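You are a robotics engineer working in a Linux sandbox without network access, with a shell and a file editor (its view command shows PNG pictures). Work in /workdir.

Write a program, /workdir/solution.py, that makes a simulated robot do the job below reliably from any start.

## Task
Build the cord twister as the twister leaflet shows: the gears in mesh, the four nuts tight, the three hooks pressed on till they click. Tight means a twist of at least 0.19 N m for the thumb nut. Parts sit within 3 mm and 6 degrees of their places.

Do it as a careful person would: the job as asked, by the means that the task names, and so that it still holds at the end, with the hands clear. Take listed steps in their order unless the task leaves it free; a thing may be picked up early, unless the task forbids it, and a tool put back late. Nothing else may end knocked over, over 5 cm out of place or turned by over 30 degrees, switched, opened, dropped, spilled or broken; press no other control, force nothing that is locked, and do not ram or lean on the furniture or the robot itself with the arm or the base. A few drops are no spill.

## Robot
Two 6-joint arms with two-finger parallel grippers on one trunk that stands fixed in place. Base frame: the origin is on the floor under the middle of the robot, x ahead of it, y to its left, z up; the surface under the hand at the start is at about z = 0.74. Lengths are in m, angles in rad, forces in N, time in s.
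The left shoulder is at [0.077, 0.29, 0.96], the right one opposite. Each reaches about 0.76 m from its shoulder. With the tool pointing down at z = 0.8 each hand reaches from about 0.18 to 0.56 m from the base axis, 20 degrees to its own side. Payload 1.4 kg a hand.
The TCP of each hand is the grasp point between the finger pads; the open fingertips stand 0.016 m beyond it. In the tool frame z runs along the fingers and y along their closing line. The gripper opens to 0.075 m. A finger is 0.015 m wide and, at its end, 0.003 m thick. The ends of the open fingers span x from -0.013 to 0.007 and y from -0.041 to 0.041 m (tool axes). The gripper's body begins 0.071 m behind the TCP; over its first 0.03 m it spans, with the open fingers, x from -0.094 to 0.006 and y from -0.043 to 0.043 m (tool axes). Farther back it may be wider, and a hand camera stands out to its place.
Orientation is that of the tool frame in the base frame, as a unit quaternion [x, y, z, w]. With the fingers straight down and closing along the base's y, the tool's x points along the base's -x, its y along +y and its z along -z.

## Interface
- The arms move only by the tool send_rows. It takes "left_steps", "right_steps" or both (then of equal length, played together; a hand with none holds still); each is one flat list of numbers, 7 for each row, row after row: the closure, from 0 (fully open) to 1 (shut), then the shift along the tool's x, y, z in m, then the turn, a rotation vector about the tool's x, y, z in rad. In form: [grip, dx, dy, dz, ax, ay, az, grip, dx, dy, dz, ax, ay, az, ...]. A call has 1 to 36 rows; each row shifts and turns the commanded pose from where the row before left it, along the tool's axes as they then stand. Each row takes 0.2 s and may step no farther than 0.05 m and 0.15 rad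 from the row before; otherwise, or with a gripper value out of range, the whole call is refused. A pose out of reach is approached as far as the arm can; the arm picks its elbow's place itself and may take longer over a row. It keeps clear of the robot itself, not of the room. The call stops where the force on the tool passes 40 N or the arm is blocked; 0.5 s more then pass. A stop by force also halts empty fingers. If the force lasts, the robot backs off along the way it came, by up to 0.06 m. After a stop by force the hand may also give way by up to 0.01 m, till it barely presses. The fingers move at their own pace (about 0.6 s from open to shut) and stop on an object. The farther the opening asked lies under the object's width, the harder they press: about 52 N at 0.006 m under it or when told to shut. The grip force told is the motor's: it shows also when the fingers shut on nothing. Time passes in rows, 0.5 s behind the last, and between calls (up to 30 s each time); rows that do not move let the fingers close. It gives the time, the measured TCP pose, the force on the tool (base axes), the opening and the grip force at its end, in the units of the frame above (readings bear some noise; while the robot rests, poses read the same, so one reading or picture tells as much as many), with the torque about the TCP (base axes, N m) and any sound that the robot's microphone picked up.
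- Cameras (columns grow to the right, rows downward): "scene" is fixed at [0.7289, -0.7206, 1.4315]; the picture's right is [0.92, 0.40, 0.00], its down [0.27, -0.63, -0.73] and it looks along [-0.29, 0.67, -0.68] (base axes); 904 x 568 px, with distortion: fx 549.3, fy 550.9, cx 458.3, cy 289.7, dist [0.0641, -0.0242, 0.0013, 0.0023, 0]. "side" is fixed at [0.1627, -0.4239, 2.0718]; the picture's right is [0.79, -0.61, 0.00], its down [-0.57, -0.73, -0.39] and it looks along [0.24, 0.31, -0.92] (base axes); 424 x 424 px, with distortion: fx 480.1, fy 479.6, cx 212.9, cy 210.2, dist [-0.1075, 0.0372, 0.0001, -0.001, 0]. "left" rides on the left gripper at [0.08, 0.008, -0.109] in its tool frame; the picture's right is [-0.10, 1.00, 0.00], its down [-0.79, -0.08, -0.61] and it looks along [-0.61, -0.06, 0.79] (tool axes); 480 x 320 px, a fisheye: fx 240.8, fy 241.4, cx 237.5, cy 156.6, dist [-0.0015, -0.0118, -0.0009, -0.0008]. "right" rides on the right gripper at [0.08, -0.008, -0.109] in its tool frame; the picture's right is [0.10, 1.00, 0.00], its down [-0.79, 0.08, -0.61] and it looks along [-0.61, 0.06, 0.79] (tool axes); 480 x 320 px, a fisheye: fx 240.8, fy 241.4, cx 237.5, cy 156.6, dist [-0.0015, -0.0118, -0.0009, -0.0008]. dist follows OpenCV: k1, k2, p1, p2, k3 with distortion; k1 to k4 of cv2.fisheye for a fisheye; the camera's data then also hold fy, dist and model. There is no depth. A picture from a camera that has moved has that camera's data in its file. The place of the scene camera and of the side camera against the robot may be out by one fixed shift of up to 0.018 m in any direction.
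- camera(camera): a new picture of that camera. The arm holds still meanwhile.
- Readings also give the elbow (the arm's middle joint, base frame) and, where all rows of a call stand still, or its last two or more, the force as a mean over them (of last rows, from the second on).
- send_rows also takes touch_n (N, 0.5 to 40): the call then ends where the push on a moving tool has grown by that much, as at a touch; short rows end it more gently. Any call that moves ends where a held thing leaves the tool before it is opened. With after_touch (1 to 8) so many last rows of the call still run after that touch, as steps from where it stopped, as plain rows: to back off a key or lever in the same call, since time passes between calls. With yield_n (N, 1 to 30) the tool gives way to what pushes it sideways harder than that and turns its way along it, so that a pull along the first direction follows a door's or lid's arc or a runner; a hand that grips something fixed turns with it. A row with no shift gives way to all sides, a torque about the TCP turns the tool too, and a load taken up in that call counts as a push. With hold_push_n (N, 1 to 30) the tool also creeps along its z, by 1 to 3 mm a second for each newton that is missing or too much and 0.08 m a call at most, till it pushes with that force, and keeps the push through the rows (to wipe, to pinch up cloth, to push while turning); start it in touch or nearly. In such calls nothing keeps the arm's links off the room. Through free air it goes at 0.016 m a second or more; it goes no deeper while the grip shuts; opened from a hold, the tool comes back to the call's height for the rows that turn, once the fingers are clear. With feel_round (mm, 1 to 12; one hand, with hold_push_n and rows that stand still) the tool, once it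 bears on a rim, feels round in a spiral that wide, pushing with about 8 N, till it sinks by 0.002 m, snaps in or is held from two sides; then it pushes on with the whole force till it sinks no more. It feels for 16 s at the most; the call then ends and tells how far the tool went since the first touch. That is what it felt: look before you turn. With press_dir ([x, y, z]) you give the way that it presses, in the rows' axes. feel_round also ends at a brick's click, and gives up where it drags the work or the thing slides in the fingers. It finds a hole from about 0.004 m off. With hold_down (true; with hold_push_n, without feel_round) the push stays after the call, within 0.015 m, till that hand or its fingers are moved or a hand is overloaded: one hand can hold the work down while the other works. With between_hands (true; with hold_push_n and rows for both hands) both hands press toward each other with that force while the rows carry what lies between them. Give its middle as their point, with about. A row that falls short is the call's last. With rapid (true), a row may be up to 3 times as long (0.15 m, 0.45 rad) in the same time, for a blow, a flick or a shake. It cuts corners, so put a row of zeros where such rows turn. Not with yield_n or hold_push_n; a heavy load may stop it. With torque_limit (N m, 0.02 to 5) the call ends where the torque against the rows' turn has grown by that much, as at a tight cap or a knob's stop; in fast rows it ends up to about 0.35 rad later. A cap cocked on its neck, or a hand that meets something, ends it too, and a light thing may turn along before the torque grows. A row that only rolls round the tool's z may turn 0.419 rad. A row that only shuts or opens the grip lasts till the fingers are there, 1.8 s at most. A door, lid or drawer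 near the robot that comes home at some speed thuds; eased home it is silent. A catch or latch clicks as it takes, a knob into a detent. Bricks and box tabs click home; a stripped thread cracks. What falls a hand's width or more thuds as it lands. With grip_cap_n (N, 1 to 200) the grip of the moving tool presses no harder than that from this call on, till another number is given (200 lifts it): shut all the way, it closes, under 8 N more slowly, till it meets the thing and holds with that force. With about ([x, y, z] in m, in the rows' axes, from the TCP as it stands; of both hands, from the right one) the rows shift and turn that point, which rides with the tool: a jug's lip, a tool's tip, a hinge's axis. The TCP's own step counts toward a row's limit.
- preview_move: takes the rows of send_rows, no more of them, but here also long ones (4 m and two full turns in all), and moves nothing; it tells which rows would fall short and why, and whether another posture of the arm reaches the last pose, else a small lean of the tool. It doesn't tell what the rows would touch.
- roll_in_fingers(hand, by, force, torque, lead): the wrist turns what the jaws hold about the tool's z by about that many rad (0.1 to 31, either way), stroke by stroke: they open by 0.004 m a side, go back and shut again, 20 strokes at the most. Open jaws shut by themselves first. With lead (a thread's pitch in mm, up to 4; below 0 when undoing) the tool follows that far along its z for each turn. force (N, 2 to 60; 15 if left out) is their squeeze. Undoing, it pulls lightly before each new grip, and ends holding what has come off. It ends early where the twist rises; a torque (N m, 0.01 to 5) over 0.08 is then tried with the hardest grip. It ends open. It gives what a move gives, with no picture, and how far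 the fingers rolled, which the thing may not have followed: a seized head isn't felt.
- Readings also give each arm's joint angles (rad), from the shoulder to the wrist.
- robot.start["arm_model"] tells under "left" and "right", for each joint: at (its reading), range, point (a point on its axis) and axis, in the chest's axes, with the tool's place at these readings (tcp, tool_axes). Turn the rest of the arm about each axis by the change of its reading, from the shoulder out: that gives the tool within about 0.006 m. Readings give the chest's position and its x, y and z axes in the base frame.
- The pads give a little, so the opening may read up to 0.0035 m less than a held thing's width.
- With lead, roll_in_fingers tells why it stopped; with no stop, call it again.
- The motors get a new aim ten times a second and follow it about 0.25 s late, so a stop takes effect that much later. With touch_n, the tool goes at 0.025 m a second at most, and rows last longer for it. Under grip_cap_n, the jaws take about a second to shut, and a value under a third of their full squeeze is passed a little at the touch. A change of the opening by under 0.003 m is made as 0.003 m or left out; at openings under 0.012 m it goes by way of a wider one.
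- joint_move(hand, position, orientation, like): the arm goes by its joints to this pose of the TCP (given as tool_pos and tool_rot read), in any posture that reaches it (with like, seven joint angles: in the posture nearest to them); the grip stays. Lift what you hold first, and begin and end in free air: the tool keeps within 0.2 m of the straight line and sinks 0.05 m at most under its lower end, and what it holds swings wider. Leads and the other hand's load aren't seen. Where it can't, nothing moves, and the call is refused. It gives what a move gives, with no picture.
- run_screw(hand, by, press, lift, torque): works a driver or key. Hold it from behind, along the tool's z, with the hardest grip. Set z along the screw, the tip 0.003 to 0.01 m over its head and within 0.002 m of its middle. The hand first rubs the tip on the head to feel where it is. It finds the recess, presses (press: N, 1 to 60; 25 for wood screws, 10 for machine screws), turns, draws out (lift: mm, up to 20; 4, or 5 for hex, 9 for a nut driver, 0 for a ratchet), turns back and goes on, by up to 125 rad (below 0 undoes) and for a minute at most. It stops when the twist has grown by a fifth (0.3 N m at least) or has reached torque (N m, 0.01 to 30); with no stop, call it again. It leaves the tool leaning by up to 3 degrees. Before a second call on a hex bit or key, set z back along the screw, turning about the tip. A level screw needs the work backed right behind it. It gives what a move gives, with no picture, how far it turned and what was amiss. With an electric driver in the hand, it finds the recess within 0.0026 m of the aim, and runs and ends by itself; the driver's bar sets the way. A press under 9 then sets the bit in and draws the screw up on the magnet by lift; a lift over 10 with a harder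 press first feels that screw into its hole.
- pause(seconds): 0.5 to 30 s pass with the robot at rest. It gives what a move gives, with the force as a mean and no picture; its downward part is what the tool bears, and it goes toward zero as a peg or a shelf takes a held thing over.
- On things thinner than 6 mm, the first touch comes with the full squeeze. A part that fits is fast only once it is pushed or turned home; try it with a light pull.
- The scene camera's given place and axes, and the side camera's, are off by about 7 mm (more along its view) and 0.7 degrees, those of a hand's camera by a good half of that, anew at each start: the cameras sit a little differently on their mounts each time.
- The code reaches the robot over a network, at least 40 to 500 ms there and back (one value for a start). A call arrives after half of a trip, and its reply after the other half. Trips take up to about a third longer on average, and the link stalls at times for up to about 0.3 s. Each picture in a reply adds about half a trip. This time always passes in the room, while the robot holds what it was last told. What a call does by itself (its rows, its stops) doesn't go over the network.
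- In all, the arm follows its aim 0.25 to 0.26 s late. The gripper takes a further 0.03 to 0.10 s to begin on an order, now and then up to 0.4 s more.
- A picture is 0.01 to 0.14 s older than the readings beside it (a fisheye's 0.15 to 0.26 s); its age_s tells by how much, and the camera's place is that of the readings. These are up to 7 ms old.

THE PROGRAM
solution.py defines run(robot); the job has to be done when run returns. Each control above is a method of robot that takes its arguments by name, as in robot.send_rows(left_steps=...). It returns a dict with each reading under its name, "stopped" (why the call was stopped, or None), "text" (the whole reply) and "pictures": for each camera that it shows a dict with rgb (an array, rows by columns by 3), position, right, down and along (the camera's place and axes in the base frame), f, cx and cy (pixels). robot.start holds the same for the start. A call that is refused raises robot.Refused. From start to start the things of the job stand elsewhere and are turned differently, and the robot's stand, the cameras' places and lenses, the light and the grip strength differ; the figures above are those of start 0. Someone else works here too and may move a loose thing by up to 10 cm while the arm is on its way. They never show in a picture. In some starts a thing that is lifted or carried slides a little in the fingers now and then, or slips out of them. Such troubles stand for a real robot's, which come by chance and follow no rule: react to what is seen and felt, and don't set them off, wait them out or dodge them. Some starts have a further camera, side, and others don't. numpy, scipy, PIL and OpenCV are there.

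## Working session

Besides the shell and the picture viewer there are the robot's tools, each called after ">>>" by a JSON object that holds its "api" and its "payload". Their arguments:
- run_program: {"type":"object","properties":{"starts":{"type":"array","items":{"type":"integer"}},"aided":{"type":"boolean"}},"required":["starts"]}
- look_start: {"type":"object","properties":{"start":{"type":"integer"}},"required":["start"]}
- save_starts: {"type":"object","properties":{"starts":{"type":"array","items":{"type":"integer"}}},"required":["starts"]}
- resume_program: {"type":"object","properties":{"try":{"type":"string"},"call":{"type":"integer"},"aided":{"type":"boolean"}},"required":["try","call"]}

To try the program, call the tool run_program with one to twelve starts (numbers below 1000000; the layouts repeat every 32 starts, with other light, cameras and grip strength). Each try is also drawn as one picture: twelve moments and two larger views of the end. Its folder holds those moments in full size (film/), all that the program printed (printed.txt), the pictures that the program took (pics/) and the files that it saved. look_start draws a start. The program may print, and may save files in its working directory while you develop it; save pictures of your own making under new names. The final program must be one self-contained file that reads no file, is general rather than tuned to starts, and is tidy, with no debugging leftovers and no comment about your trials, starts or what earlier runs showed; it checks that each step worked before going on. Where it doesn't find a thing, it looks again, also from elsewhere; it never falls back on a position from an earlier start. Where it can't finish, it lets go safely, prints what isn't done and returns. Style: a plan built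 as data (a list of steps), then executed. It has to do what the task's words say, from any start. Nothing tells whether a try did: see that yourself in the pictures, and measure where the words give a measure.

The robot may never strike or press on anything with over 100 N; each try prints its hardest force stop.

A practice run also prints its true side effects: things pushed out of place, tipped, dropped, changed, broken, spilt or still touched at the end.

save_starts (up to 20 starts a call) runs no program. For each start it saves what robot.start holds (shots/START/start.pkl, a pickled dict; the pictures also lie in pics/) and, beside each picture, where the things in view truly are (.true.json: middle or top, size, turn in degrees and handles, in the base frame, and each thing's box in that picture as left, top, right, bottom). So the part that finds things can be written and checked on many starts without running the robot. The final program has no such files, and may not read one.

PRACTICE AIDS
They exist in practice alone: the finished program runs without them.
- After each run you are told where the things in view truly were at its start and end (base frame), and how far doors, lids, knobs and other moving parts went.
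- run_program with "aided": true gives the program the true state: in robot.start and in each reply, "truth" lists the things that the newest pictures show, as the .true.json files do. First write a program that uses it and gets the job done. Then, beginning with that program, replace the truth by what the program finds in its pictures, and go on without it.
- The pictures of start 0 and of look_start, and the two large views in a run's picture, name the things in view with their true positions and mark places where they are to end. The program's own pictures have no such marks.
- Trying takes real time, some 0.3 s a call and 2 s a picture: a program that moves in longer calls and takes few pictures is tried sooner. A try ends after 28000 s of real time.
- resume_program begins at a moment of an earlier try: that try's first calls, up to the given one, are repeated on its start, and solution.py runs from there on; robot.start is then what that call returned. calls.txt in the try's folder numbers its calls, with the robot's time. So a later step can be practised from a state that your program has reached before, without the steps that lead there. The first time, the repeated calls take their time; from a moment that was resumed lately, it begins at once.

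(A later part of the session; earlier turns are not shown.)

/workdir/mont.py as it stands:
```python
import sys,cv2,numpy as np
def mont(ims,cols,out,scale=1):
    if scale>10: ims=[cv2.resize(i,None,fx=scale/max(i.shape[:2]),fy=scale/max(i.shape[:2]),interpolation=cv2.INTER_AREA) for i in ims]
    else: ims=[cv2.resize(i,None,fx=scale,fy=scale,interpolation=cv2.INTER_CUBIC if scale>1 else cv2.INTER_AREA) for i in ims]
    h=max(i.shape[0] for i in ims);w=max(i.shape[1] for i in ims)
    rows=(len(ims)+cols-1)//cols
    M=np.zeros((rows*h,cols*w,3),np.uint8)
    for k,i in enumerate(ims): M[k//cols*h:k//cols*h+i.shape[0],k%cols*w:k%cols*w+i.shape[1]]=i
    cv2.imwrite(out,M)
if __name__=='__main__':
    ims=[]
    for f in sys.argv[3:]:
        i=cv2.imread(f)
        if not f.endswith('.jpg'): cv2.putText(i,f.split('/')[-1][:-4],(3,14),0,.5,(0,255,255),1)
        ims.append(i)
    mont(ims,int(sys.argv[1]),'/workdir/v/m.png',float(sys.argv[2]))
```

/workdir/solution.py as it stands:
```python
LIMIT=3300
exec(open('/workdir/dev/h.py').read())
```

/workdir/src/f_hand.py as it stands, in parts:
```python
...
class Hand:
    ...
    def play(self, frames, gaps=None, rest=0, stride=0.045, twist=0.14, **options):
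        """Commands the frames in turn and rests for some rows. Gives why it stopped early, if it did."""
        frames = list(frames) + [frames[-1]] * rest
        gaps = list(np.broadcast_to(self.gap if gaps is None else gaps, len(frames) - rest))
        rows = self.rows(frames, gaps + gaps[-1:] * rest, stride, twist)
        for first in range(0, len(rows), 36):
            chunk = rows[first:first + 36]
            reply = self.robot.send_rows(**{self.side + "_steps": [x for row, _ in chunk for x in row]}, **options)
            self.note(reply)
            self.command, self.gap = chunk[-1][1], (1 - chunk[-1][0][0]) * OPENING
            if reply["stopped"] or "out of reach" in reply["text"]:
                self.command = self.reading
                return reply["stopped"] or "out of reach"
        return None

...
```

```bash
cd /workdir; cat src/o_build.py src/z_plan.py; cat dev/h.py
```

```text
# ---------------------------------------------------------------- assembly

class Seat:
    """Where a part belongs, in mm: its origin in the base's axes, how far above that it meets its mate, and how much
    of that way is screwed."""

    def __init__(self, kind, x, y, z, depth, thread=0):
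        self.kind, self.place, self.depth, self.thread = kind, np.array([x, y, z]) * MM, depth * MM, thread * MM


# The offsets (mm), along and across the camera's line of sight, at which a part is tried on its mate.
TAPS = [(0, 0), (0, 0), (1.5, 0), (-1.5, 0), (0, 1.2), (0, -1.2), (3, 0), (-3, 0), (1.5, 1.5), (-1.5, -1.5),
        (1.5, -1.5), (-1.5, 1.5)]
PITCH = 1 * MM
TIGHT = 0.28
# The grips (N) at which the fingers slip on a nut before its thread can come to harm.
RUNNING_GRIP, FINAL_GRIP = 30, 45
STROKE_GAP, STROKE_STEP = 14 * MM, 0.22
BRISK = dict(rapid=True, twist=0.3)


class Builder(Fetcher):
    """Fits the parts to their seats."""

    def fitted(self, kind):
        return [part for part in self.parts if part.kind is kind and part.seat]

    def sight_base(self, shot):
        """The base as this shot places it; once the cover is on and hides it, by way of the cover."""
        hand, mark = shot.hand, (self.fitted(LID) or [self.base])[0]
        held = [Body(hand.load.shape, shot.tool @ hand.load.frame)] if hand.load else []
        guess = Body(mark.shape, mark.frame, spread(1.5 * MM, 0.3 * DEG))
        body, score, _ = track(guess, shot, self.others(mark) + held)
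        if score < LEAST_FIT or np.linalg.norm(body.middle - mark.middle) > 4.5 * MM:
            body = guess
        return Body(BASE, body.frame @ inverse(mark.frame) @ self.base.frame, body.doubt)

    def seat_frame(self, seat, base):
        """The frame of a seated part; a small gear is turned so that its teeth fall between the drive gear's."""
        spin = 0.0
        if seat.kind is PINION:
            side, drive = heading(seat.place), heading((inverse(self.base.frame) @ self.fitted(DRIVE)[0].frame)[:3, 0])
            spin = side + np.pi + (side - drive) * DRIVE.teeth / PINION.teeth + np.pi / PINION.teeth
        return base @ pose(about("z", spin), seat.place)

    def gauge(self, part, seat, shot, high):
        """Whether the shot shows the part on the seat's axis, less than high above the seat. If so, notes its pose."""
        base = self.sight_base(shot)
        spin = about("z", heading((inverse(self.base.frame) @ part.frame)[:3, 0]))
        doubt = spread(np.array([0.4, 0.4, 2.5]) * MM, np.array([0.7, 0.7, 4]) * DEG) + base.doubt
        guesses = [Body(part.shape, base.frame @ pose(spin, seat.place + rise * MM * UP), doubt) for rise in (0, 5, 10)]
        body, score, _ = max((track(guess, shot, self.others(part)) for guess in guesses), key=lambda found: found[1])
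        local = inverse(base.frame) @ body.frame
        height = local[2, 3] - seat.place[2]
        if score < LEAST_FIT or not -2.5 * MM < height < high + 2.2 * MM:
            return False
        place = seat.place + np.clip(height, 0, seat.thread) * UP
        part.frame = self.base.frame @ pose(about("z", heading(local[:3, 0])), place)
        part.seat, part.unsure = seat, False
        return True

    def is_seated(self, part, seat, shots, high):
        """Gauges the part in the shots, and in further ones before it says no."""
        for count in range(3):
            if len(shots) == count:
                distance = 0.11 + 1.5 * max(part.shape.radius, 0.04)
                shots.append(self.look_at(part.middle, distance, unlike=shots, skip=[part]))
            if self.gauge(part, seat, shots[-1], high):
                return True
        return False

    def choose(self, seat):
        """The part that is easiest to bring to the seat, and its next move; no move if it has to be pushed first."""
        kind = seat.kind
        goal = shifted(self.seat_frame(seat, self.base.frame), seat.thread * UP)
        goals = [(goal, 0)] + [(shifted(goal, 12 * MM * UP), 0.4)] * (kind is SLEEVE)
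        loose = sorted((part for part in self.parts if part.kind is kind and not part.seat),
                       key=lambda part: np.linalg.norm(part.middle - goal[:3, 3]))
        options = []
        for regrasp, good_enough in ((False, 3), (True, 7)):
            for part in loose:
                move = plan_move(self.hands, part, goals, self.free_spots(part) if regrasp else [],
                                 lambda hand: self.obstacles(hand, [part]))
                options += [(move.cost, part, move)] if move else []
                if move and move.cost < good_enough:
                    break
            if any(cost < good_enough + 2 for cost, _, _ in options):
                break
        if all(cost > 12 for cost, _, _ in options) and any(self.push(part) for part in loose):
            return None, None
        if not options:
            raise Trouble(f"no hand can bring a {kind.name} to its place")
        return min(options, key=lambda option: option[0])[1:]

    def fit(self, seat):
        """Brings a part to the seat, by way of pushes and free spots if need be."""
        middle = apply(self.seat_frame(seat, self.base.frame), seat.kind.shape.middle)
        for part in self.parts:
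            upright = part.frame[2, 2] > 0.9 or seat.kind.flips
            if part.kind is seat.kind and upright and np.linalg.norm(part.middle - middle) < 12 * MM:
                if part.seat or seat.kind is not STRAND_HOOK and self.is_seated(part, seat, [], seat.thread):
                    return
        for _ in range(12):
            part, move = self.choose(seat)
            if move:
                hand = move.hand
                hand.tried.append(move.pick)
                self.pick(part, move)
                hand.tried[-1] = move.put
                if move.final:
                    return self.insert(move, seat)
                self.set_down(hand, carried(move.put, move.put @ hand.load.frame, move.goal), move.put_way)
                hand.tried.pop()
                self.look_anew(part)
        raise Trouble(f"the {seat.kind.name} does not come to lie so that it can be fitted")

    def line_up(self, hand, seat, tool, height):
        """Holds the part at the height above the seat, on its axis. Gives the tool pose that would seat it."""
        kind = seat.kind
        for _ in range(4):
            shot = hand.look()
            self.inspect(hand, shot)
            if kind is PINION:
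                self.gauge(self.fitted(DRIVE)[0], self.fitted(DRIVE)[0].seat, shot, 0)
            goal = self.seat_frame(seat, self.sight_base(shot).frame)
            tool = carried(tool, tool @ hand.load.frame, goal, kind.teeth * kind.meshes)
            self.check_room(hand, shifted(tool, min(seat.depth, 12 * MM) * UP))
            miss = difference(shifted(tool, height * UP), hand.frame)
            hand.settle(shifted(tool, height * UP), 1.5 * MM, 2)
            if np.linalg.norm(miss[:3]) < 5 * MM and np.linalg.norm(miss[3:]) < 2 * DEG:
                break
        return tool

    def check_room(self, hand, tool):
        if hand.margin(tool) < 0 or clearance(hand.balls(hand.width), tool[None], self.obstacles(hand))[0] < -2 * MM:
            raise Trouble(f"the {hand.part.kind.name} sits askew in the fingers")

    def insert(self, move, seat):
        hand, part, kind = move.hand, move.hand.part, seat.kind
        if move.goal[2, 2] < 0:
            hand.load.frame = flipped(hand.load.frame, kind)
        goal = self.seat_frame(seat, self.base.frame)
        tool = carried(move.put, move.put @ hand.load.frame, goal, kind.teeth * kind.meshes)
        self.check_room(hand, shifted(tool, min(seat.depth, 12 * MM) * UP))
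        self.travel(hand, shifted(tool, (seat.depth + 12 * MM) * UP), rest=3)
        rest = max(move.goal[2, 3] - goal[2, 3], 0) if move.goal[2, 2] > 0 else 12 * MM
        for along, across in TAPS:
            tool = self.line_up(hand, seat, tool, seat.depth + 11 * MM)
            hand.exit = hand.aim
            sight = about("z", heading(goal[:3, 3] - apply(tool, hand.mount[:3, 3])))
            if self.enter(hand, shifted(tool, seat.depth * UP + sight @ [along, across, 0] * MM)):
                if self.click_on(hand, tool) if kind is STRAND_HOOK else self.slide_on(hand, seat, tool, rest):
                    break
            hand.withdraw()
        else:
            raise Trouble(f"the {kind.name} does not go into its place")
        self.let_go(hand, move.put_way)
        if not self.is_seated(part, seat, [hand.look()], seat.thread) and not hand.clicked:
            raise Trouble(f"the {kind.name} is not in its place")
        part.seat, part.unsure = seat, False
        hand.tried.pop()

    def enter(self, hand, rim):
        """Lowers the part onto its mate, which it meets at the tool pose rim. Tells whether it sinks in."""
        floor = rim[2, 3] - 4.5 * MM
        if hand.lower(floor, line=shifted(rim, 1.5 * MM * UP)):
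            hand.press((5, 8, 11), floor)
            return not hand.lower(floor)
        return True

    def slide_on(self, hand, seat, tool, rest):
        """Lowers the part along its mate till it is at the height rest over the seat. Tells whether it got there."""
        floor = tool[2, 3] + rest
        for reach in (0, 1, 1.7, 2.5):
            if reach:
                self.jiggle(hand, reach * MM, 5 * DEG * reach * (seat.kind is PINION))
            if not hand.lower(floor + 10 * MM, 7 * MM):
                hand.lower(floor - 3 * MM)
            if np.linalg.norm(difference(hand.frame @ hand.load.frame, tool @ hand.load.frame)[:2]) > 5 * MM:
                break
            if hand.frame[2, 3] < floor + 3.5 * MM:
                hand.ease()
                return True
        return False

    def jiggle(self, hand, reach, twist):
        """Moves the held part round in a small circle and turns it to and fro, without easing off."""
        aim, centre = hand.aim, (hand.frame @ hand.load.frame)[:3, 3]
        hand.go([shifted(swung(aim, centre, twist * np.sin(angle) * UP), reach * np.r_[np.cos(angle), np.sin(angle), 0])
                 for angle in np.linspace(0, 2 * np.pi, 13)] + [aim], rest=2)

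    def click_on(self, hand, tool):
        """Presses the hook on with a growing force. Tells whether it clicked."""
        hand.lower(tool[2, 3] + 2 * MM)
        hand.press(range(6, 31, 2), tool[2, 3] - 12 * MM)
        return hand.clicked

    def plan_strokes(self, nut):
        """The hand, its grasp of the nut and the headings between which it can turn that the farthest."""
        yaws = np.radians(np.arange(180, -181, -5))
        frames = pose(about("z", yaws), nut.frame[:3, 3])
        low = shifted(frames, (self.seat_frame(nut.seat, self.base.frame)[2, 3] - nut.frame[2, 3]) * UP)
        options = []
        for hand in self.hands:
            for grasp, flaw in zip(THUMB_NUT.grasps, THUMB_NUT.flaws):
                if grasp[2, 2] < -0.3 and grasp[2, 0] < 0.3:
                    free = np.minimum(hand.margin(low @ grasp), hand.margin(shifted(frames @ grasp, 20 * MM * UP))) > 0.05
                    options.append((stroke_cost(yaws[longest_run(free)], grasp, flaw), hand, grasp, flaw, free))
        best = (np.inf,)
        for cost, hand, grasp, flaw, free in sorted(options, key=lambda option: option[0]):
            if cost >= best[0]:
                break
            balls, bodies = hand.balls(THUMB_NUT.widths[0] + STROKE_GAP), self.obstacles(hand, [nut])
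            free[free] = clearance(balls, low[free] @ grasp, bodies) > 2 * MM
            span = yaws[longest_run(free)]
            span = span[max(0, (len(span) - 25) // 2):][:25]
            best = min(best, (stroke_cost(span, grasp, flaw), hand, grasp, span), key=lambda option: option[0])
        if np.isinf(best[0]):
            raise Trouble("no hand can turn the nut")
        return best[1], best[2], best[3][0], best[3][-1]

    def tighten(self, seat):
        """Runs the nut down stroke by stroke, and then turns it slowly till it is tight."""
        self.fit(seat)
        nut = next(part for part in self.parts if part.seat is seat)
        hand, grasp, first, last = self.plan_strokes(nut)
        width, seated = THUMB_NUT.widths[0], self.seat_frame(seat, self.base.frame)[:3, 3]
        wide = width + STROKE_GAP

        def tools(start, end):
            yaws = np.linspace(start, end, 2 + int(abs(end - start) / STROKE_STEP))[1:]
            return list(pose(about("z", yaws), nut.frame[:3, 3]) @ grasp)

        def twist():
            return hand.torque[2] + np.cross(hand.frame[:3, 3] - seated, hand.force)[2]

        def take_anew(yaw, squeeze):
            frames = [hand.aim] + tools(yaw, first) + tools(first, first) * 2
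            hand.go(frames, gaps=[wide] * (len(frames) - 1) + [0], grip_cap_n=squeeze, **BRISK)
            if abs(hand.width + 1.5 * MM - width) > 3 * MM:
                nut.seat, nut.unsure = None, True
                raise Trouble(f"the fingers closed to {hand.width / MM:.0f} mm on the nut")

        def swing(start, end, **options):
            """Turns the nut. Gives the heading that it got to, and whether it was stopped."""
            stopped = hand.play(tools(start, end), rest=2, **options)
            yaw = start + wrap(heading((hand.frame @ inverse(grasp))[:3, 0]) - start)
            nut.frame[2, 3] = max(nut.frame[2, 3] - PITCH * (start - yaw) / (2 * np.pi), seated[2])
            hand.exit = shifted(hand.aim, 30 * MM * UP)
            return yaw, stopped

        def comes_tight():
            twists = []
            for yaw in np.arange(first - 5 * DEG, max(last, first - 36 * DEG), -5 * DEG):
                swing(yaw, yaw)
                twists.append(twist())
                if len(twists) > 2 and min(twists[-2:]) > TIGHT:
                    return yaw, True
            return yaw, False

        hand.gap, yaw = wide, first
        self.travel(hand, shifted(tools(first, first)[0], 25 * MM * UP))
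        hand.exit = hand.aim
        hand.go(tools(first, first), stride=8 * MM)
        for _ in range(int(9 * 2 * np.pi / (first - last)) + 4):
            take_anew(yaw, RUNNING_GRIP)
            yaw, stopped = swing(first, last, torque_limit=0.2, **BRISK)
            if stopped or twist() > 0.6 * TIGHT:
                take_anew(yaw, FINAL_GRIP)
                yaw, tight = comes_tight()
                if tight:
                    break
        else:
            raise Trouble("the nut does not come tight")
        hand.set_gap(wide, rest=1, grip_cap_n=200)
        hand.withdraw()
        if not self.is_seated(nut, seat, [hand.look()], 0):
            raise Trouble("the nut binds before it is down")


def longest_run(flags):
    """The slice of the longest run of true flags."""
    edges = np.flatnonzero(np.diff(np.r_[0, flags, 0])).reshape(-1, 2)
    return slice(*max(edges, key=lambda run: run[1] - run[0], default=(0, 0)))


def stroke_cost(yaws, grasp, flaw):
    if len(yaws) < 5:
        return np.inf
    return 2.1 / min(yaws[0] - yaws[-1], 2.1) + 2 * (1 + grasp[2, 2]) + 2 * flaw


# ---------------------------------------------------------------- the plan

def make_plan():
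    """The steps in the leaflet's order, each as its name, the Builder's method and that method's arguments."""
    plan = [("find the base", Builder.find_station), ("find the parts", Builder.take_stock),
            ("fetch the parts from behind the base", Builder.gather),
            ("set the drive gear in", Builder.fit, Seat(DRIVE, 0, 0, -21.8, 34))]
    plan += [(f"mesh small gear {n}", Builder.fit, Seat(PINION, x, y, 0.5, 11.7)) for n, (x, y) in enumerate(BUSHES[1:], 1)]
    plan += [(f"slide spacer {n} on", Builder.fit, Seat(SLEEVE, x, y, 0, STUD_TOP)) for n, (x, y) in enumerate(STUDS, 1)]
    plan += [("put the cover on", Builder.fit, Seat(LID, 0, 0, 35.5, 18.8))]
    for n, (x, y) in enumerate(STUDS, 1):
        seat = Seat(THUMB_NUT, x, y, 39.7, 14.6, thread=6.2)
        plan += [(f"set nut {n} on", Builder.fit, seat), (f"tighten nut {n}", Builder.tighten, seat)]
    plan += [(f"press hook {n} on", Builder.fit, Seat(STRAND_HOOK, x, y, 43.5, 9.5)) for n, (x, y) in enumerate(BUSHES[1:], 1)]
    return plan


def carry_out(builder, name, action, *arguments):
    """Does one step; after any trouble it frees the hands, looks anew and tries again. Tells whether it is done."""
    for attempt in range(6):
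        try:
            if attempt and builder.base:
                builder.regain()
            action(builder, *arguments)
            return True
        except (Trouble, builder.robot.Refused) as trouble:
            print(f"{name}: {trouble}")
    return False


def clear_hands(builder):
    builder.free_hands()
    for hand in builder.hands:
        builder.park(hand)


def run(robot):
    builder, plan = Builder(robot), make_plan()
    while plan and carry_out(builder, *plan[0]):
        plan.pop(0)
    carry_out(builder, "clear the hands", clear_hands)
    print("Not done: " + ", ".join(step[0] for step in plan) if plan else "The cord twister is built.")
# full-plan harness with logs and checkpoints. set RESUME={start:(try,step)} / STOP before exec
exec(open('/workdir/dev/rt.py').read())
START=int(os.getcwd().split('start')[-1])
def _things(r):
    t=r.last_truth;return t['things'] if isinstance(t,dict) else (t or [])
def nearest_truth(r,kind,c):
    T=[t for t in _things(r) if KINDS_BY.get(t['name']) is kind]
    if not T: return 'no truth'
    t=min(T,key=lambda t:np.linalg.norm(np.array(t['centre'])-c));return f"TRUE {mm(np.array(t['centre'])-c,0)} tilt {t['tilt']} yaw {t['yaw']}"
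def wrapfn(owner,name,after=None,before=None,quiet=False):
    f=getattr(owner,name)
    def g(*a,**k):
        if before: before(*a,**k)
        v=VERBOSE[0];t0=time.process_time()
        if quiet: VERBOSE[0]=0
        try: r=f(*a,**k)
        finally: VERBOSE[0]=v
        if after: after(r,time.process_time()-t0,*a,**k)
        return r
    g.__name__=f.__name__;g.__qualname__=f.__qualname__;g.__module__=f.__module__;setattr(owner,name,g)
def ov(shot,body,others,tag):
    n=len(TRACKS);TRACKS.append(0);os.makedirs('ov',exist_ok=True)
    half=min(200,int(max(body.shape.radius*1.3,.03)*240/np.linalg.norm(body.middle-shot.eye)));z=max(2,int(round(150/half)))
    im=draw(shot,[body],z,others,centre=body.middle,half=half,gamma=.75);cv2.putText(im,f'{n} {tag}',(3,14),0,.5,(0,255,255));cv2.imwrite(f'ov/{n:03d}.jpg',im);return n
def tiltof(T): return round(float(np.degrees(np.arctan2(-T[2,0],-T[2,2]))))
def _id(r,t,kind,place,level,shots,others):
    n=[ov(s,_track(Body(kind.shape,r[0].frame,spread(.003,.01)),s,others)[0],others,f'id {r[1]:.2f}') for s in shots]
    os.makedirs('id',exist_ok=True);dump((kind,place,level,shots,others,_things(ROBOT[0])),f'id/{n[0]:03d}.pkl')
    say(f'  IDENT ov{n} {kind.name} at {mm(r[0].middle,0)} asked {mm(place,0)} sc {r[1]:.2f} tilt {dg(np.arccos(r[0].frame[2,2]),0)} head {dg(heading(r[0].frame[:3,2]),0)} {t:.1f}s',nearest_truth(ROBOT[0],kind,r[0].middle))
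wrapfn(M,'identify',_id,quiet=True);wrapfn(M,'follow',quiet=True)
def _pm(m,t,hands,part,goals,spots,obs):
    if spots or goals[0][0] is not part.frame or not is_easy(m): say(f'  PLAN {part.kind.name} at {mm(part.middle,0)} spots {len(spots)} {t:.1f}s ->',m and f'{m.hand.side} cost {m.cost:.1f} w {m.width*1e3:.0f} tilt {tiltof(m.pick)}>{tiltof(m.put)} final {m.final} to {mm(m.goal[:3,3],0)}')
wrapfn(M,'plan_move',_pm)
_ins={}
def _insb(c,hand,shot):
    _ins['f']=hand.load.frame;os.makedirs('ins',exist_ok=True);dump((hand.load,hand.part.kind,shot,c.others(),_things(ROBOT[0])),f'ins/{len(TRACKS):03d}.pkl')
def _insa(r,t,c,hand,shot):
    v=shot.from_tool();o=[Body(b.shape,inverse(shot.tool)@b.frame) for b in c.others()];sc,sh=v.match(hand.load,o)
    say(f'  INSPECT ov{ov(v,hand.load,o,"held")} sc {sc:.2f} sh {sh:.2f} moved {pdiff(hand.load.frame,_ins["f"])} at {mm(hand.load.frame[:3,3])} tilt {dg(np.arccos((shot.tool@hand.load.frame)[2,2]))}',nearest_truth(ROBOT[0],hand.part.kind,apply(shot.tool,hand.load.middle)))
wrapfn(M.Handler,'inspect',_insa,_insb,quiet=True)
def _ga(r,t,c,part,seat,shot,high):
    B=_sb[0];_l=max(LASTT[-3:],key=lambda e:e[1]);_lt=((inverse(B)@_l[0].frame)[:3,3]-seat.place,_l[1]);b=Body(part.shape,B@inverse(c.base.frame)@part.frame)
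    say(f'  GAUGE ov{ov(shot,b,c.others(part),"gauge")} {part.kind.name} {r} h {mm(_lt[0][2])} sc {_lt[1]:.2f}/ {shot.match(b,c.others(part))[0]:.2f}',nearest_truth(ROBOT[0],part.kind,part.middle))
wrapfn(M.Builder,'gauge',_ga,quiet=True)
_sb=[None]
def _sba(r,t,c,shot): _sb[0]=r.frame;say('  SIGHT',pdiff(r.frame,c.base.frame),mm(np.sqrt(np.diag(r.doubt))[:3]))
wrapfn(M.Builder,'sight_base',_sba,quiet=True)
wrapfn(M.Builder,'plan_strokes',lambda r,t,c,n:say(f'  STROKES {r[0].side} tilt {tiltof(r[1])} at {mm(r[1][:3,3])} {dg(r[2])}..{dg(r[3])} {t:.1f}s'))
wrapfn(M.Builder,'line_up',lambda r,t,c,h,s,tool,height:say('  LINED',pdiff(h.frame,r)))
wrapfn(M.Builder,'slide_on',lambda r,t,c,h,s,tool,rest:say('  SLID',r,pdiff(h.frame,tool),'rest',mm(rest)))
wrapfn(M.Builder,'click_on',lambda r,t,c,h,tool:(say('  CLICK',r,pdiff(h.frame,tool)),NOTE.append('snap' if r else 'JAM')))
wrapfn(M.Builder,'enter',lambda r,t,c,h,rim:(say('  ENTER',r,pdiff(h.frame@h.load.frame,rim@h.load.frame),'F',h.force),NOTE.append(h.part.kind.name[-3:] if r else 'x')))
def _pp(f,t,c,p): say(f'  PUSH {p.kind.name} at {mm(apply(inverse(c.base.frame),p.middle),0)} {t:.0f}s',f and f'{f[0].side} gap {f[1]} tilt {dg(np.arccos(-f[2][2,2]),0)} q {dg(f[0].joints(f[2]),0)} by {mm(f[3],0)}');NOTE.append('push' if f else 'nopush')
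wrapfn(M,'plan_push',_pp)
_easef=M.Hand.ease
def _ease(h):
    if h.load is not None: say('  EASE F',h.force,'axis',dg((h.frame@h.load.frame)[:2,2]),'z',mm((h.frame@h.load.frame)[:3,3]))
    _easef(h)
_ease.__name__='ease';M.Hand.ease=_ease
wrapfn(M.Builder,'jiggle',before=lambda c,h,r,t:(say('  JIGGLE',mm(r)),NOTE.append('jig')))
_lowf=M.Hand.lower
def _low(h,bottom,step=.0025,line=None):
    if line is None: return _lowf(h,bottom,step)
    tr=[];go=h.go
    def g(*a,**k): go(*a,**k);tr.append(difference(h.frame@h.load.frame,line@h.load.frame))
    h.go=g
    try: r=_lowf(h,bottom,step,line)
    finally: del h.go
    fr=[d for d in tr if d[2]>-.001] or tr[:1]
    say(f'  TAP {h.part.kind.name} {"blocked" if r else "IN"} free {mm(fr[-1][:3])} {dg(fr[-1][3:])} end {mm(tr[-1][:3])} tilt {tiltof(h.frame)}');return r
_low.__name__='lower';M.Hand.lower=_low
ROBOT=[None];NOTE=[]
def _print(*a): say('!!!',*a);print(f'#{ROBOT[0].n}',*a)
M.print=_print
def run(robot):
    t0=time.time();res=globals().get('RESUME',{}).get(START);VERBOSE[0]=2
    if res:
        d=f'/workdir/runs/{res[0]}_start{START}';n=int([l for l in open(d+'/log.txt') if l.startswith(f'== checkpoint {res[1]} ')][-1].split()[4])
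        robot=Spy(robot,n);builder,k=undump(f'{d}/cp_{res[1]}.pkl',robot),res[1]
        plan=builder.plan
    else:
        robot=Spy(robot);builder=Builder(robot);plan=builder.plan=M.make_plan();k=0
    ROBOT[0]=robot
    try:
        if 'experiment' in globals(): return experiment(robot,builder,plan)
        while plan and k<globals().get('STOP',99):
            dump(builder,f'cp_{k}.pkl');say(f'== checkpoint {k} call {robot.n} {plan[0][0]} real {time.time()-t0:.0f} cpu {time.process_time():.0f} MB {__import__("resource").getrusage(0).ru_maxrss//1024}')
            if not M.carry_out(builder,*plan[0]): break
            plan.pop(0);k+=1
        dump(builder,f'cp_{k}e.pkl');say(f'== checkpoint {k}e call {robot.n}')
        M.carry_out(builder,'clear',M.clear_hands)
    except Exception:
        say(traceback.format_exc());print(traceback.format_exc().split('\n')[-2:])
    print('left',len(plan),plan and plan[0][0],' '.join(NOTE),f'calls {robot.n} real {time.time()-t0:.0f} cpu {time.process_time():.0f} MB {__import__("resource").getrusage(0).ru_maxrss//1024}')
```

```bash
cd /workdir; cat dev/lg.sh; cat dev/rt.py; for s in 32 39 42 44 45 46 49; do echo "#### $s"; grep -E '^== checkpoint|!!!' runs/034_start$s/log.txt | sed -e 's/== checkpoint //' -e 's/ cpu.*//' | cut -c1-90 | awk '{printf "%s | ", $0} END {print ""}' | sed -e 's/call //g' -e 's/real //g' -e 's/slide spacer/sp/g' -e 's/mesh small gear/sg/g' -e 's/tighten nut/T/g' -e 's/set nut/N/g' -e 's/press hook/H/g'; done
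```

```text
#!/bin/bash
# lg.sh run_start from_cp to_cp [width]
awk -v a="== checkpoint $2 " -v b="== checkpoint $3 " 'index($0,a)==1{p=1} index($0,b)==1{p=0} p' /workdir/runs/$1/log.txt | grep -v "^#" | sed 's/  */ /g; s/\[ /[/g; s/ \]/]/g' | cut -c1-${4:-170}
# dev runtime: exec'd by the dev solution.py
import glob,sys,pickle,os,time,types,traceback
sys.path[:0]=['/workdir']
_src=''.join(open(f).read() for f in sorted(glob.glob('/workdir/src/*.py')))
open('program.py','w').write(_src)
M=types.ModuleType('prog');sys.modules['prog']=M
exec(compile(_src,os.path.abspath('program.py'),'exec'),M.__dict__)
globals().update({k:v for k,v in M.__dict__.items() if not k.startswith('__')})
np.set_printoptions(precision=4,suppress=True,linewidth=200)
_log=open('log.txt','a')
def say(*a): print(*a,file=_log,flush=True)
def mm(v,n=1): return (np.asarray(v)*1e3).round(n)
def dg(v,n=1): return np.degrees(v).round(n)
def pdiff(a,b): d=difference(a,b);return f'{mm(d[:3])}mm {dg(d[3:])}deg'
T0=time.time()
class Spy:
    def __init__(s,robot,calls=0):
        s.r=robot;s.start=robot.start;s.Refused=robot.Refused;s.n=calls;s.truth={};s.last_truth=robot.start.get('truth');s.verbose=True
    def __getstate__(s): return {'n':s.n}
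    def __getattr__(s,name):
        if name.startswith('__') or name=='r': raise AttributeError(name)
        def call(**kw):
            if time.time()-T0>globals().get('LIMIT',2400): raise TimeoutError('LIMIT')
            r=getattr(s.r,name)(**kw);s.n+=1
            if r.get('truth') is not None: s.last_truth=r['truth']
            if name=='camera': say(f'#{s.n} camera',kw['camera'])
            else:
                h='left' if 'left_steps' in kw or kw.get('hand')=='left' else 'right'
                o={k:(np.round(v,3).tolist() if not isinstance(v,(str,bool)) else v) for k,v in kw.items() if not k.endswith('_steps')}
                extra=[l for l in r['text'].split('\n') if not l.startswith(('left_','right_','time','chest','truth')) and l.strip() and 'joints allow' not in l]
                say(f"#{s.n} t={r['time']:.1f} {name[:9]} {h[0]} {len(kw.get(h+'_steps',[]))//7} {o or ''} p={mm(r[h+'_tool_pos'])} F={r[h+'_contact_force']} T={r[h+'_ft_torque']} w={r[h+'_grip_width']*1e3:.1f} g={r[h+'_gripper_force']}",' | '.join(extra)[:400])
            return r
        return call
def _shot_get(s):
    d=dict(s.__dict__);[d.pop(k,None) for k in('image','slant','grain')];return d
def _shot_set(s,d):
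    s.__dict__.update(d);s.prepare()
M.Shot.__getstate__=_shot_get;M.Shot.__setstate__=_shot_set
class _P(pickle.Pickler):
    def persistent_id(s,o):
        if isinstance(o,Spy): return 'robot'
        if isinstance(o,(M.Shape,getattr(M,'Kind',M.Shape))):
            for k,v in M.__dict__.items():
                if v is o: return k
def dump(o,f): _P(open(f,'wb')).dump(o)
def undump(f,robot=None):
    class U(pickle.Unpickler):
        def persistent_load(s,k): return robot if k=='robot' else M.__dict__[k]
    return U(open(f,'rb')).load()
def checkpoint(cell,name):
    dump(cell,f'cp_{name}.pkl');say(f'== checkpoint {name} call {cell.robot.n}')
def draw(shot,bodies,z=3,others=(),centre=None,half=60,gamma=1):
    im=cv2.resize(shot.rgb[:,:,::-1],None,fx=z,fy=z,interpolation=cv2.INTER_CUBIC)
    if gamma!=1: im=(255*(im/255.)**gamma).astype(np.uint8)
    for k,b in enumerate(bodies):
        for u in shot.outline(b,others)[1]: cv2.circle(im,tuple(int(round(x)) for x in (u+.5)*z-.5),1,[(255,0,255),(0,255,255),(255,255,0)][k%3],-1)
    if centre is not None:
        u=shot.pixels(centre) if len(centre)==3 else np.array(centre,float)
        im=cv2.getRectSubPix(im,(int(2*half*z),int(2*half*z)),tuple(np.clip(np.round(u*z),0,np.array(im.shape[1::-1])-1)))
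    return im
from mont import mont
KINDS_BY={'drive gear':DRIVE,'small gear':PINION,'spacer':SLEEVE,'thumb nut':THUMB_NUT,'strand hook':STRAND_HOOK,'gear cover':LID}
_track=M.track;TRACKS=[];LASTT=[]
def _tr(body,shot,others=(),*a,**k):
    b,sc,sh=_track(body,shot,others,*a,**k);LASTT.append((b,sc));del LASTT[:-5]
    if VERBOSE[0]:
        name=[k for k,v in M.__dict__.items() if v is body.shape];name=name[0] if name else '?'
        n=len(TRACKS);TRACKS.append(0)
        say(f'    track{n} {name} sc {sc:.2f} sh {sh:.2f} moved {pdiff(b.frame,body.frame)} sd {mm(np.sqrt(np.diag(b.doubt))[:3])} at {mm(b.frame[:3,3])}')
        if VERBOSE[0]>1:
            os.makedirs('ov',exist_ok=True);half=min(200,int(max(body.shape.radius*1.3,.03)*240/np.linalg.norm(b.middle-shot.eye)))
            z=max(2,int(round(150/half)));im=draw(shot,[b],z,others,centre=b.middle,half=half,gamma=.75)
            cv2.imwrite(f'ov/{n:03d}.jpg',im)
    return b,sc,sh
VERBOSE=[0];M.track=_tr
def seed_truth(cell,T):
    for t in T:
        k=KINDS_BY[t['name']];R=about('z',np.radians(t['yaw']+(90 if k is LID else 0)))@about('y',np.radians(t['tilt']))
        cell.parts.append(Part(k,pose(R,np.array(t['centre'])-R@k.shape.middle),spread([.003,.003,.001],np.radians([.3,.3,3]))))
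def seat_frame(cell,x,y,z): return cell.base.frame@pose(place=np.array([x,y,z])*MM)
def klog(hand):
    q=hand.arm.joints(hand.reading);dq=hand.arm.joints(hand.command)-q
    _,J=jacobian(lambda s:difference(hand.arm.forward(q+s),hand.arm.forward(q)),np.zeros(6))
    tau=J.T@np.r_[hand.force,hand.reply[hand.side+'_ft_torque']]
    print(*dq,*tau,file=open('k.txt','a'))
#### 32
0 0 find the base 0 | 1 53 find the parts 58 | 2 141 fetch the parts from behind the base 344 | 3 141 set the drive gear in 347 | 4 174 sg 1 398 | 5 219 sg 2 468 | 6 246 sg 3 507 | 7 274 sp 1 on 547 | 8 312 sp 2 on 602 | 9 347 sp 3 on 650 | 10 379 sp 4 on 703 | 11 414 put the cover on 761 | 12 444 N 1 on 814 | 13 470 T 1 858 | !!! T 1: the nut does not come tight | 14 655 N 2 on 1686 | 15 685 T 2 1738 | 16 751 N 3 on 2069 | 17 782 T 3 2122 | 18 840 N 4 on 2408 | 19 871 T 4 2444 | 20 920 H 1 on 2683 | 21 955 H 2 on 2747 | 22 990 H 3 on 2809 | 23e 1024 | 
#### 39
0 0 find the base 0 | 1 53 find the parts 55 | 2 269 fetch the parts from behind the base 638 | 3 295 set the drive gear in 673 | !!! set the drive gear in: the drive gear does not go into its place | 4 548 sg 1 1066 | !!! sg 1: the left hand was stopped: stopped in row 6 (left hand): the held t | 5 592 sg 2 1115 | 6 620 sg 3 1145 | 7 647 sp 1 on 1175 | 8 699 sp 2 on 1245 | 9 738 sp 3 on 1303 | 10 773 sp 4 on 1355 | 11 813 put the cover on 1411 | 12 844 N 1 on 1452 | 13 872 T 1 1493 | 14 971 N 2 on 1949 | 15 998 T 2 1988 | 16 1049 N 3 on 2266 | !!! N 3 on: the right hand did not get to its place: stopped in row 7 (right hand):  | 17 1100 T 3 2331 | 18 1149 N 4 on 2567 | !!! N 4 on: the fingers closed to 0 mm on the thumb nut | 19 1220 T 4 2678 | !!! T 4: the fingers closed to 20 mm on the nut | 20 1332 H 1 on 3236 | 
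#### 42
0 0 find the base 0 | 1 55 find the parts 54 | 2 145 fetch the parts from behind the base 326 | 3 168 set the drive gear in 392 | 4 202 sg 1 431 | 5 232 sg 2 464 | 6 262 sg 3 501 | 7 291 sp 1 on 535 | 8 328 sp 2 on 580 | 9 364 sp 3 on 620 | 10 399 sp 4 on 665 | 11 435 put the cover on 716 | 12 467 N 1 on 765 | 13 497 T 1 806 | 14 551 N 2 on 1067 | 15 583 T 2 1110 | 16 678 N 3 on 1454 | 17 709 T 3 1495 | 18 767 N 4 on 1758 | 19 799 T 4 1808 | 20 880 H 1 on 2151 | !!! H 1 on: the hook sits askew in the fingers | 21 1135 H 2 on 2618 | !!! H 2 on: the left hand did not get to its place: stopped in row 16 (left hand) | 22 1225 H 3 on 2767 | 23e 1273 | 
#### 44
0 0 find the base 0 | 1 57 find the parts 65 | 2 145 fetch the parts from behind the base 351 | 3 168 set the drive gear in 398 | 4 204 sg 1 452 | 5 230 sg 2 486 | 6 258 sg 3 523 | 7 286 sp 1 on 558 | 8 322 sp 2 on 614 | 9 359 sp 3 on 665 | 10 394 sp 4 on 717 | 11 429 put the cover on 763 | 12 459 N 1 on 812 | !!! N 1 on: the left hand did not get to its place: stopped in row 5 (left hand): th | 13 570 T 1 1029 | 14 618 N 2 on 1242 | 15 675 T 2 1330 | 16 725 N 3 on 1576 | 17 791 T 3 1679 | 18 868 N 4 on 2014 | 19 999 T 4 2251 | 20 1051 H 1 on 2466 | 21 1090 H 2 on 2539 | 22 1125 H 3 on 2594 | !!! H 3 on: the hook does not go into its place | 23e 1455 | 
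#### 45
0 0 find the base 0 | 1 61 find the parts 56 | 2 151 fetch the parts from behind the base 324 | 3 151 set the drive gear in 325 | 4 184 sg 1 363 | 5 214 sg 2 399 | 6 245 sg 3 436 | 7 274 sp 1 on 470 | 8 311 sp 2 on 509 | 9 346 sp 3 on 547 | 10 382 sp 4 on 582 | 11 421 put the cover on 628 | 12 507 N 1 on 761 | 13 535 T 1 798 | 14 588 N 2 on 1045 | 15 621 T 2 1086 | 16 687 N 3 on 1354 | 17 714 T 3 1390 | 18 771 N 4 on 1662 | 19 802 T 4 1698 | !!! T 4: the fingers closed to 19 mm on the nut | !!! T 4: the fingers closed to 20 mm on the nut | 20 1098 H 1 on 2895 | 21 1133 H 2 on 2966 | 22 1201 H 3 on 3083 | 23e 1266 | 
#### 46
0 0 find the base 0 | 1 56 find the parts 58 | 2 154 fetch the parts from behind the base 366 | 3 211 set the drive gear in 485 | 4 246 sg 1 528 | 5 277 sg 2 560 | 6 307 sg 3 597 | 7 335 sp 1 on 632 | 8 372 sp 2 on 675 | 9 410 sp 3 on 722 | 10 447 sp 4 on 781 | 11 483 put the cover on 831 | 12 535 N 1 on 915 | 13 683 T 1 1178 | 14 733 N 2 on 1423 | 15 778 T 2 1499 | 16 838 N 3 on 1787 | 17 868 T 3 1832 | 18 916 N 4 on 2089 | 19 945 T 4 2144 | 20 1020 H 1 on 2493 | 21 1058 H 2 on 2547 | 22 1093 H 3 on 2604 | 23e 1128 | 
#### 49
0 0 find the base 0 | 1 55 find the parts 54 | 2 151 fetch the parts from behind the base 337 | 3 171 set the drive gear in 392 | 4 204 sg 1 433 | 5 233 sg 2 466 | 6 277 sg 3 519 | 7 306 sp 1 on 548 | 8 341 sp 2 on 585 | 9 419 sp 3 on 710 | 10 458 sp 4 on 761 | 11 493 put the cover on 813 | 12 575 N 1 on 938 | 13 688 T 1 1126 | 14 795 N 2 on 1511 | 15 843 T 2 1587 | !!! T 2: the fingers closed to 0 mm on the nut | 16 943 N 3 on 1960 | 17 979 T 3 2002 | 18 1032 N 4 on 2264 | 19 1062 T 4 2300 | 20 1111 H 1 on 2512 | !!! H 1 on: the hook is not where it was | 21 1347 H 2 on 2892 | 22 1407 H 3 on 3000 | 23e 1469 | 
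```

```bash
cd /workdir; awk '/^== checkpoint 13 /{p=1} /^== checkpoint 14 /{p=0} p' runs/034_start32/log.txt | sed 's/  */ /g; s/send_rows //; s/'"'"'//g; s/rapid: True//; s/grip_cap_n/cap/; s/torque_limit/tl/' | cut -c1-200 | awk 'NR<=14 || (NR>40 && NR<75)'
```

```text
== checkpoint 13 call 470 tighten nut 1 real 858 cpu 79 MB 466
 STROKES left tilt 50 at [-6.9 0. 17.8] 25.0..-75.0 0.6s
#471 t=911.1 r 17 p=[ 279.4 -432.7 978.4] F=[-1.5, 0.8, -0.8] T=[0.01, -0.02, 0.0] w=34.3 g=0.1 
#472 t=915.7 l 18 p=[596.1 23.4 864. ] F=[0.2, 0.6, -0.6] T=[0.0, 0.02, 0.03] w=38.5 g=0.3 
#473 t=917.4 l 4 p=[595.4 22.5 836.5] F=[0.3, -0.5, 0.5] T=[-0.02, 0.04, 0.0] w=38.5 g=0.2 
#474 t=920.0 l 4 {cap: 30, } p=[596.2 23.2 836.6] F=[-0.4, 1.1, 1.4] T=[-0.17, -0.03, -0.03] w=22.6 g=30.3 
#475 t=922.9 l 10 {tl: 0.2, } p=[597.4 33.4 839.1] F=[-4.3, 0.0, -1.4] T=[-0.07, -0.12, 0.06] w=22.6 g=30.2 
#476 t=926.8 l 11 {cap: 30, } p=[597. 24. 837.] F=[1.7, -0.7, 0.3] T=[0.01, 0.01, -0.03] w=23.4 g=25.7 
#477 t=929.7 l 10 {tl: 0.2, } p=[597.8 33.3 839.1] F=[0.7, -0.3, 1.1] T=[-0.01, 0.08, 0.01] w=22.6 g=26.9 
#478 t=933.6 l 11 {cap: 30, } p=[596.3 23.9 834.3] F=[-0.6, 3.8, 0.6] T=[0.02, -0.02, 0.03] w=23.4 g=30.3 
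#479 t=937.0 l 10 {tl: 0.2, } p=[597. 34.9 837.4] F=[2.3, -1.1, 1.0] T=[0.1, 0.02, 0.0] w=22.6 g=30.8 
#480 t=941.2 l 11 {cap: 30, } p=[596.9 23.4 835.8] F=[1.4, -1.3, 1.9] T=[0.05, 0.07, -0.02] w=23.4 g=30.9 
#481 t=944.2 l 10 {tl: 0.2, } p=[597.6 33.7 838.4] F=[-1.3, 0.5, -1.0] T=[-0.13, 0.15, -0.02] w=22.6 g=26.2 
#482 t=948.3 l 11 {cap: 30, } p=[596.5 23.7 835.6] F=[0.7, -0.7, 1.1] T=[0.08, 0.06, -0.03] w=23.4 g=30.1 
#509 t=1043.2 l 10 {tl: 0.2, } p=[597.9 32.6 835.3] F=[-3.7, 0.5, 0.2] T=[-0.09, -0.03, 0.01] w=22.6 g=30.1 
#510 t=1047.1 l 11 {cap: 30, } p=[597. 23.2 832.3] F=[-2.4, 1.2, 0.5] T=[-0.09, -0.06, 0.02] w=23.4 g=30.4 
#511 t=1050.8 l 10 {tl: 0.2, } p=[598.1 31.8 835.1] F=[-2.3, -0.2, 0.1] T=[0.01, 0.04, 0.05] w=22.6 g=31.1 
#512 t=1054.8 l 11 {cap: 30, } p=[596.7 23.3 832.5] F=[0.7, -0.8, 4.7] T=[-0.01, 0.03, -0.03] w=23.7 g=29.9 
#513 t=1057.8 l 10 {tl: 0.2, } p=[598. 31.6 835.4] F=[1.3, 0.3, 2.3] T=[0.02, 0.18, 0.03] w=22.6 g=30.7 
#514 t=1061.8 l 11 {cap: 30, } p=[597.4 23. 832.6] F=[0.6, -1.8, 2.8] T=[-0.01, 0.06, 0.02] w=23.7 g=31.1 
#515 t=1065.9 l 10 {tl: 0.2, } p=[597.8 30.7 834.9] F=[-1.3, 0.9, 1.6] T=[-0.03, 0.09, 0.07] w=22.6 g=30.7 
#516 t=1069.9 l 11 {cap: 30, } p=[596.9 22.4 832.4] F=[-2.8, 2.2, -0.2] T=[-0.13, -0.12, -0.04] w=23.7 g=30.3 
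#517 t=1072.8 l 10 {tl: 0.2, } p=[598.5 31.3 835.1] F=[-3.0, 0.1, 0.2] T=[-0.04, -0.08, 0.01] w=22.6 g=30.3 
#518 t=1076.9 l 11 {cap: 30, } p=[596.6 23.1 832.6] F=[0.9, -1.7, 3.9] T=[0.05, 0.1, 0.0] w=23.9 g=30.9 
#519 t=1081.0 l 10 {tl: 0.2, } p=[597.6 30.7 835. ] F=[-2.3, 0.6, 1.0] T=[-0.02, 0.05, 0.01] w=22.6 g=29.5 
#520 t=1084.9 l 11 {cap: 30, } p=[596.6 22.7 831.9] F=[-4.2, 3.4, 1.0] T=[-0.13, -0.16, -0.03] w=23.4 g=30.5 
#521 t=1089.0 l 10 {tl: 0.2, } p=[597.6 30.8 835. ] F=[-1.4, -0.3, 1.8] T=[-0.03, 0.13, 0.08] w=22.6 g=26.2 
#522 t=1093.2 l 11 {cap: 30, } p=[596.3 22.1 832.4] F=[0.4, -1.6, 3.3] T=[-0.03, 0.01, 0.01] w=23.4 g=30.2 
#523 t=1094.7 l 10 {tl: 0.2, } p=[597.9 24.5 832.1] F=[-0.7, 3.5, -0.9] T=[-0.19, -0.07, -0.29] w=22.6 g=27.0 stopped in row 4 (left hand): the torque grew by the amount asked; the commanded pose is n
#524 t=1097.3 l 5 {cap: 45, } p=[597.4 22.8 833.9] F=[-1.3, 2.4, 0.4] T=[0.0, -0.03, -0.05] w=23.9 g=41.4 
#525 t=1098.9 l 3 p=[598. 24.9 833.8] F=[1.7, -1.8, 1.6] T=[0.13, 0.1, 0.1] w=23.7 g=40.5 
#526 t=1100.5 l 3 p=[597.9 25. 833.7] F=[-0.3, -0.2, 0.6] T=[-0.13, -0.12, 0.03] w=23.4 g=38.7 
#527 t=1102.0 l 3 p=[598.1 25.3 833.6] F=[2.0, -0.8, -0.3] T=[-0.07, -0.05, -0.04] w=22.9 g=35.9 
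#528 t=1104.0 l 3 p=[597.8 25.9 833.6] F=[1.4, -1.7, -0.2] T=[-0.01, -0.04, 0.11] w=22.1 g=40.4 
#529 t=1105.5 l 3 p=[597.7 26.1 833.5] F=[1.2, -1.2, 0.1] T=[-0.04, -0.06, 0.16] w=22.1 g=40.2 
#530 t=1107.1 l 3 p=[597.5 26.4 833.6] F=[1.0, -1.2, 0.5] T=[-0.12, 0.01, 0.25] w=22.1 g=40.3 
#531 t=1108.7 l 3 p=[597.4 26.9 832.8] F=[-3.1, 1.2, 0.0] T=[-0.07, -0.17, 0.33] w=22.1 g=40.4 
#532 t=1111.7 l 6 {cap: 30, } p=[598.4 23.6 834.5] F=[4.1, -2.6, 1.3] T=[0.19, 0.08, 0.11] w=23.7 g=30.5 
#533 t=1113.0 l 10 {tl: 0.2, } p=[599.3 24.8 833.7] F=[-1.3, 2.4, -1.2] T=[0.03, -0.01, -0.11] w=23.9 g=32.4 stopped in row 2 (left hand): the torque grew by the amount asked; the commanded pose is no
#534 t=1115.4 l 4 {cap: 45, } p=[597.8 22.5 834.9] F=[-2.9, 1.0, 0.3] T=[-0.16, 0.03, 0.04] w=23.4 g=41.0 
#535 t=1116.9 l 3 p=[598.6 24.6 835.3] F=[2.0, -2.0, 0.5] T=[0.02, -0.09, 0.16] w=23.7 g=42.1 
#536 t=1118.6 l 3 p=[598.7 24.8 835.2] F=[1.4, -0.3, 0.9] T=[-0.1, 0.0, 0.18] w=23.9 g=42.7 
#537 t=1120.2 l 3 p=[598.4 25.1 834.9] F=[-0.1, -0.7, 2.1] T=[-0.23, -0.1, 0.17] w=23.9 g=43.4 
#538 t=1121.8 l 3 p=[598. 25.6 834.7] F=[0.2, -1.6, 1.5] T=[-0.09, -0.02, 0.11] w=23.7 g=41.8 
#539 t=1123.4 l 3 p=[597.5 25.4 834.7] F=[-0.3, -0.7, 1.2] T=[-0.06, -0.01, 0.03] w=23.1 g=40.1 
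#540 t=1125.0 l 3 p=[597.5 25.4 834.7] F=[0.2, 0.0, 2.1] T=[-0.12, -0.05, -0.07] w=22.6 g=37.1 
#541 t=1126.6 l 3 p=[597.4 26.7 834.7] F=[0.4, -1.3, 0.8] T=[-0.07, -0.04, 0.21] w=22.1 g=34.5 
#542 t=1129.5 l 6 {cap: 30, } p=[597. 22.8 833.6] F=[-2.7, 1.8, 0.0] T=[-0.07, 0.01, 0.05] w=23.4 g=30.4 
```

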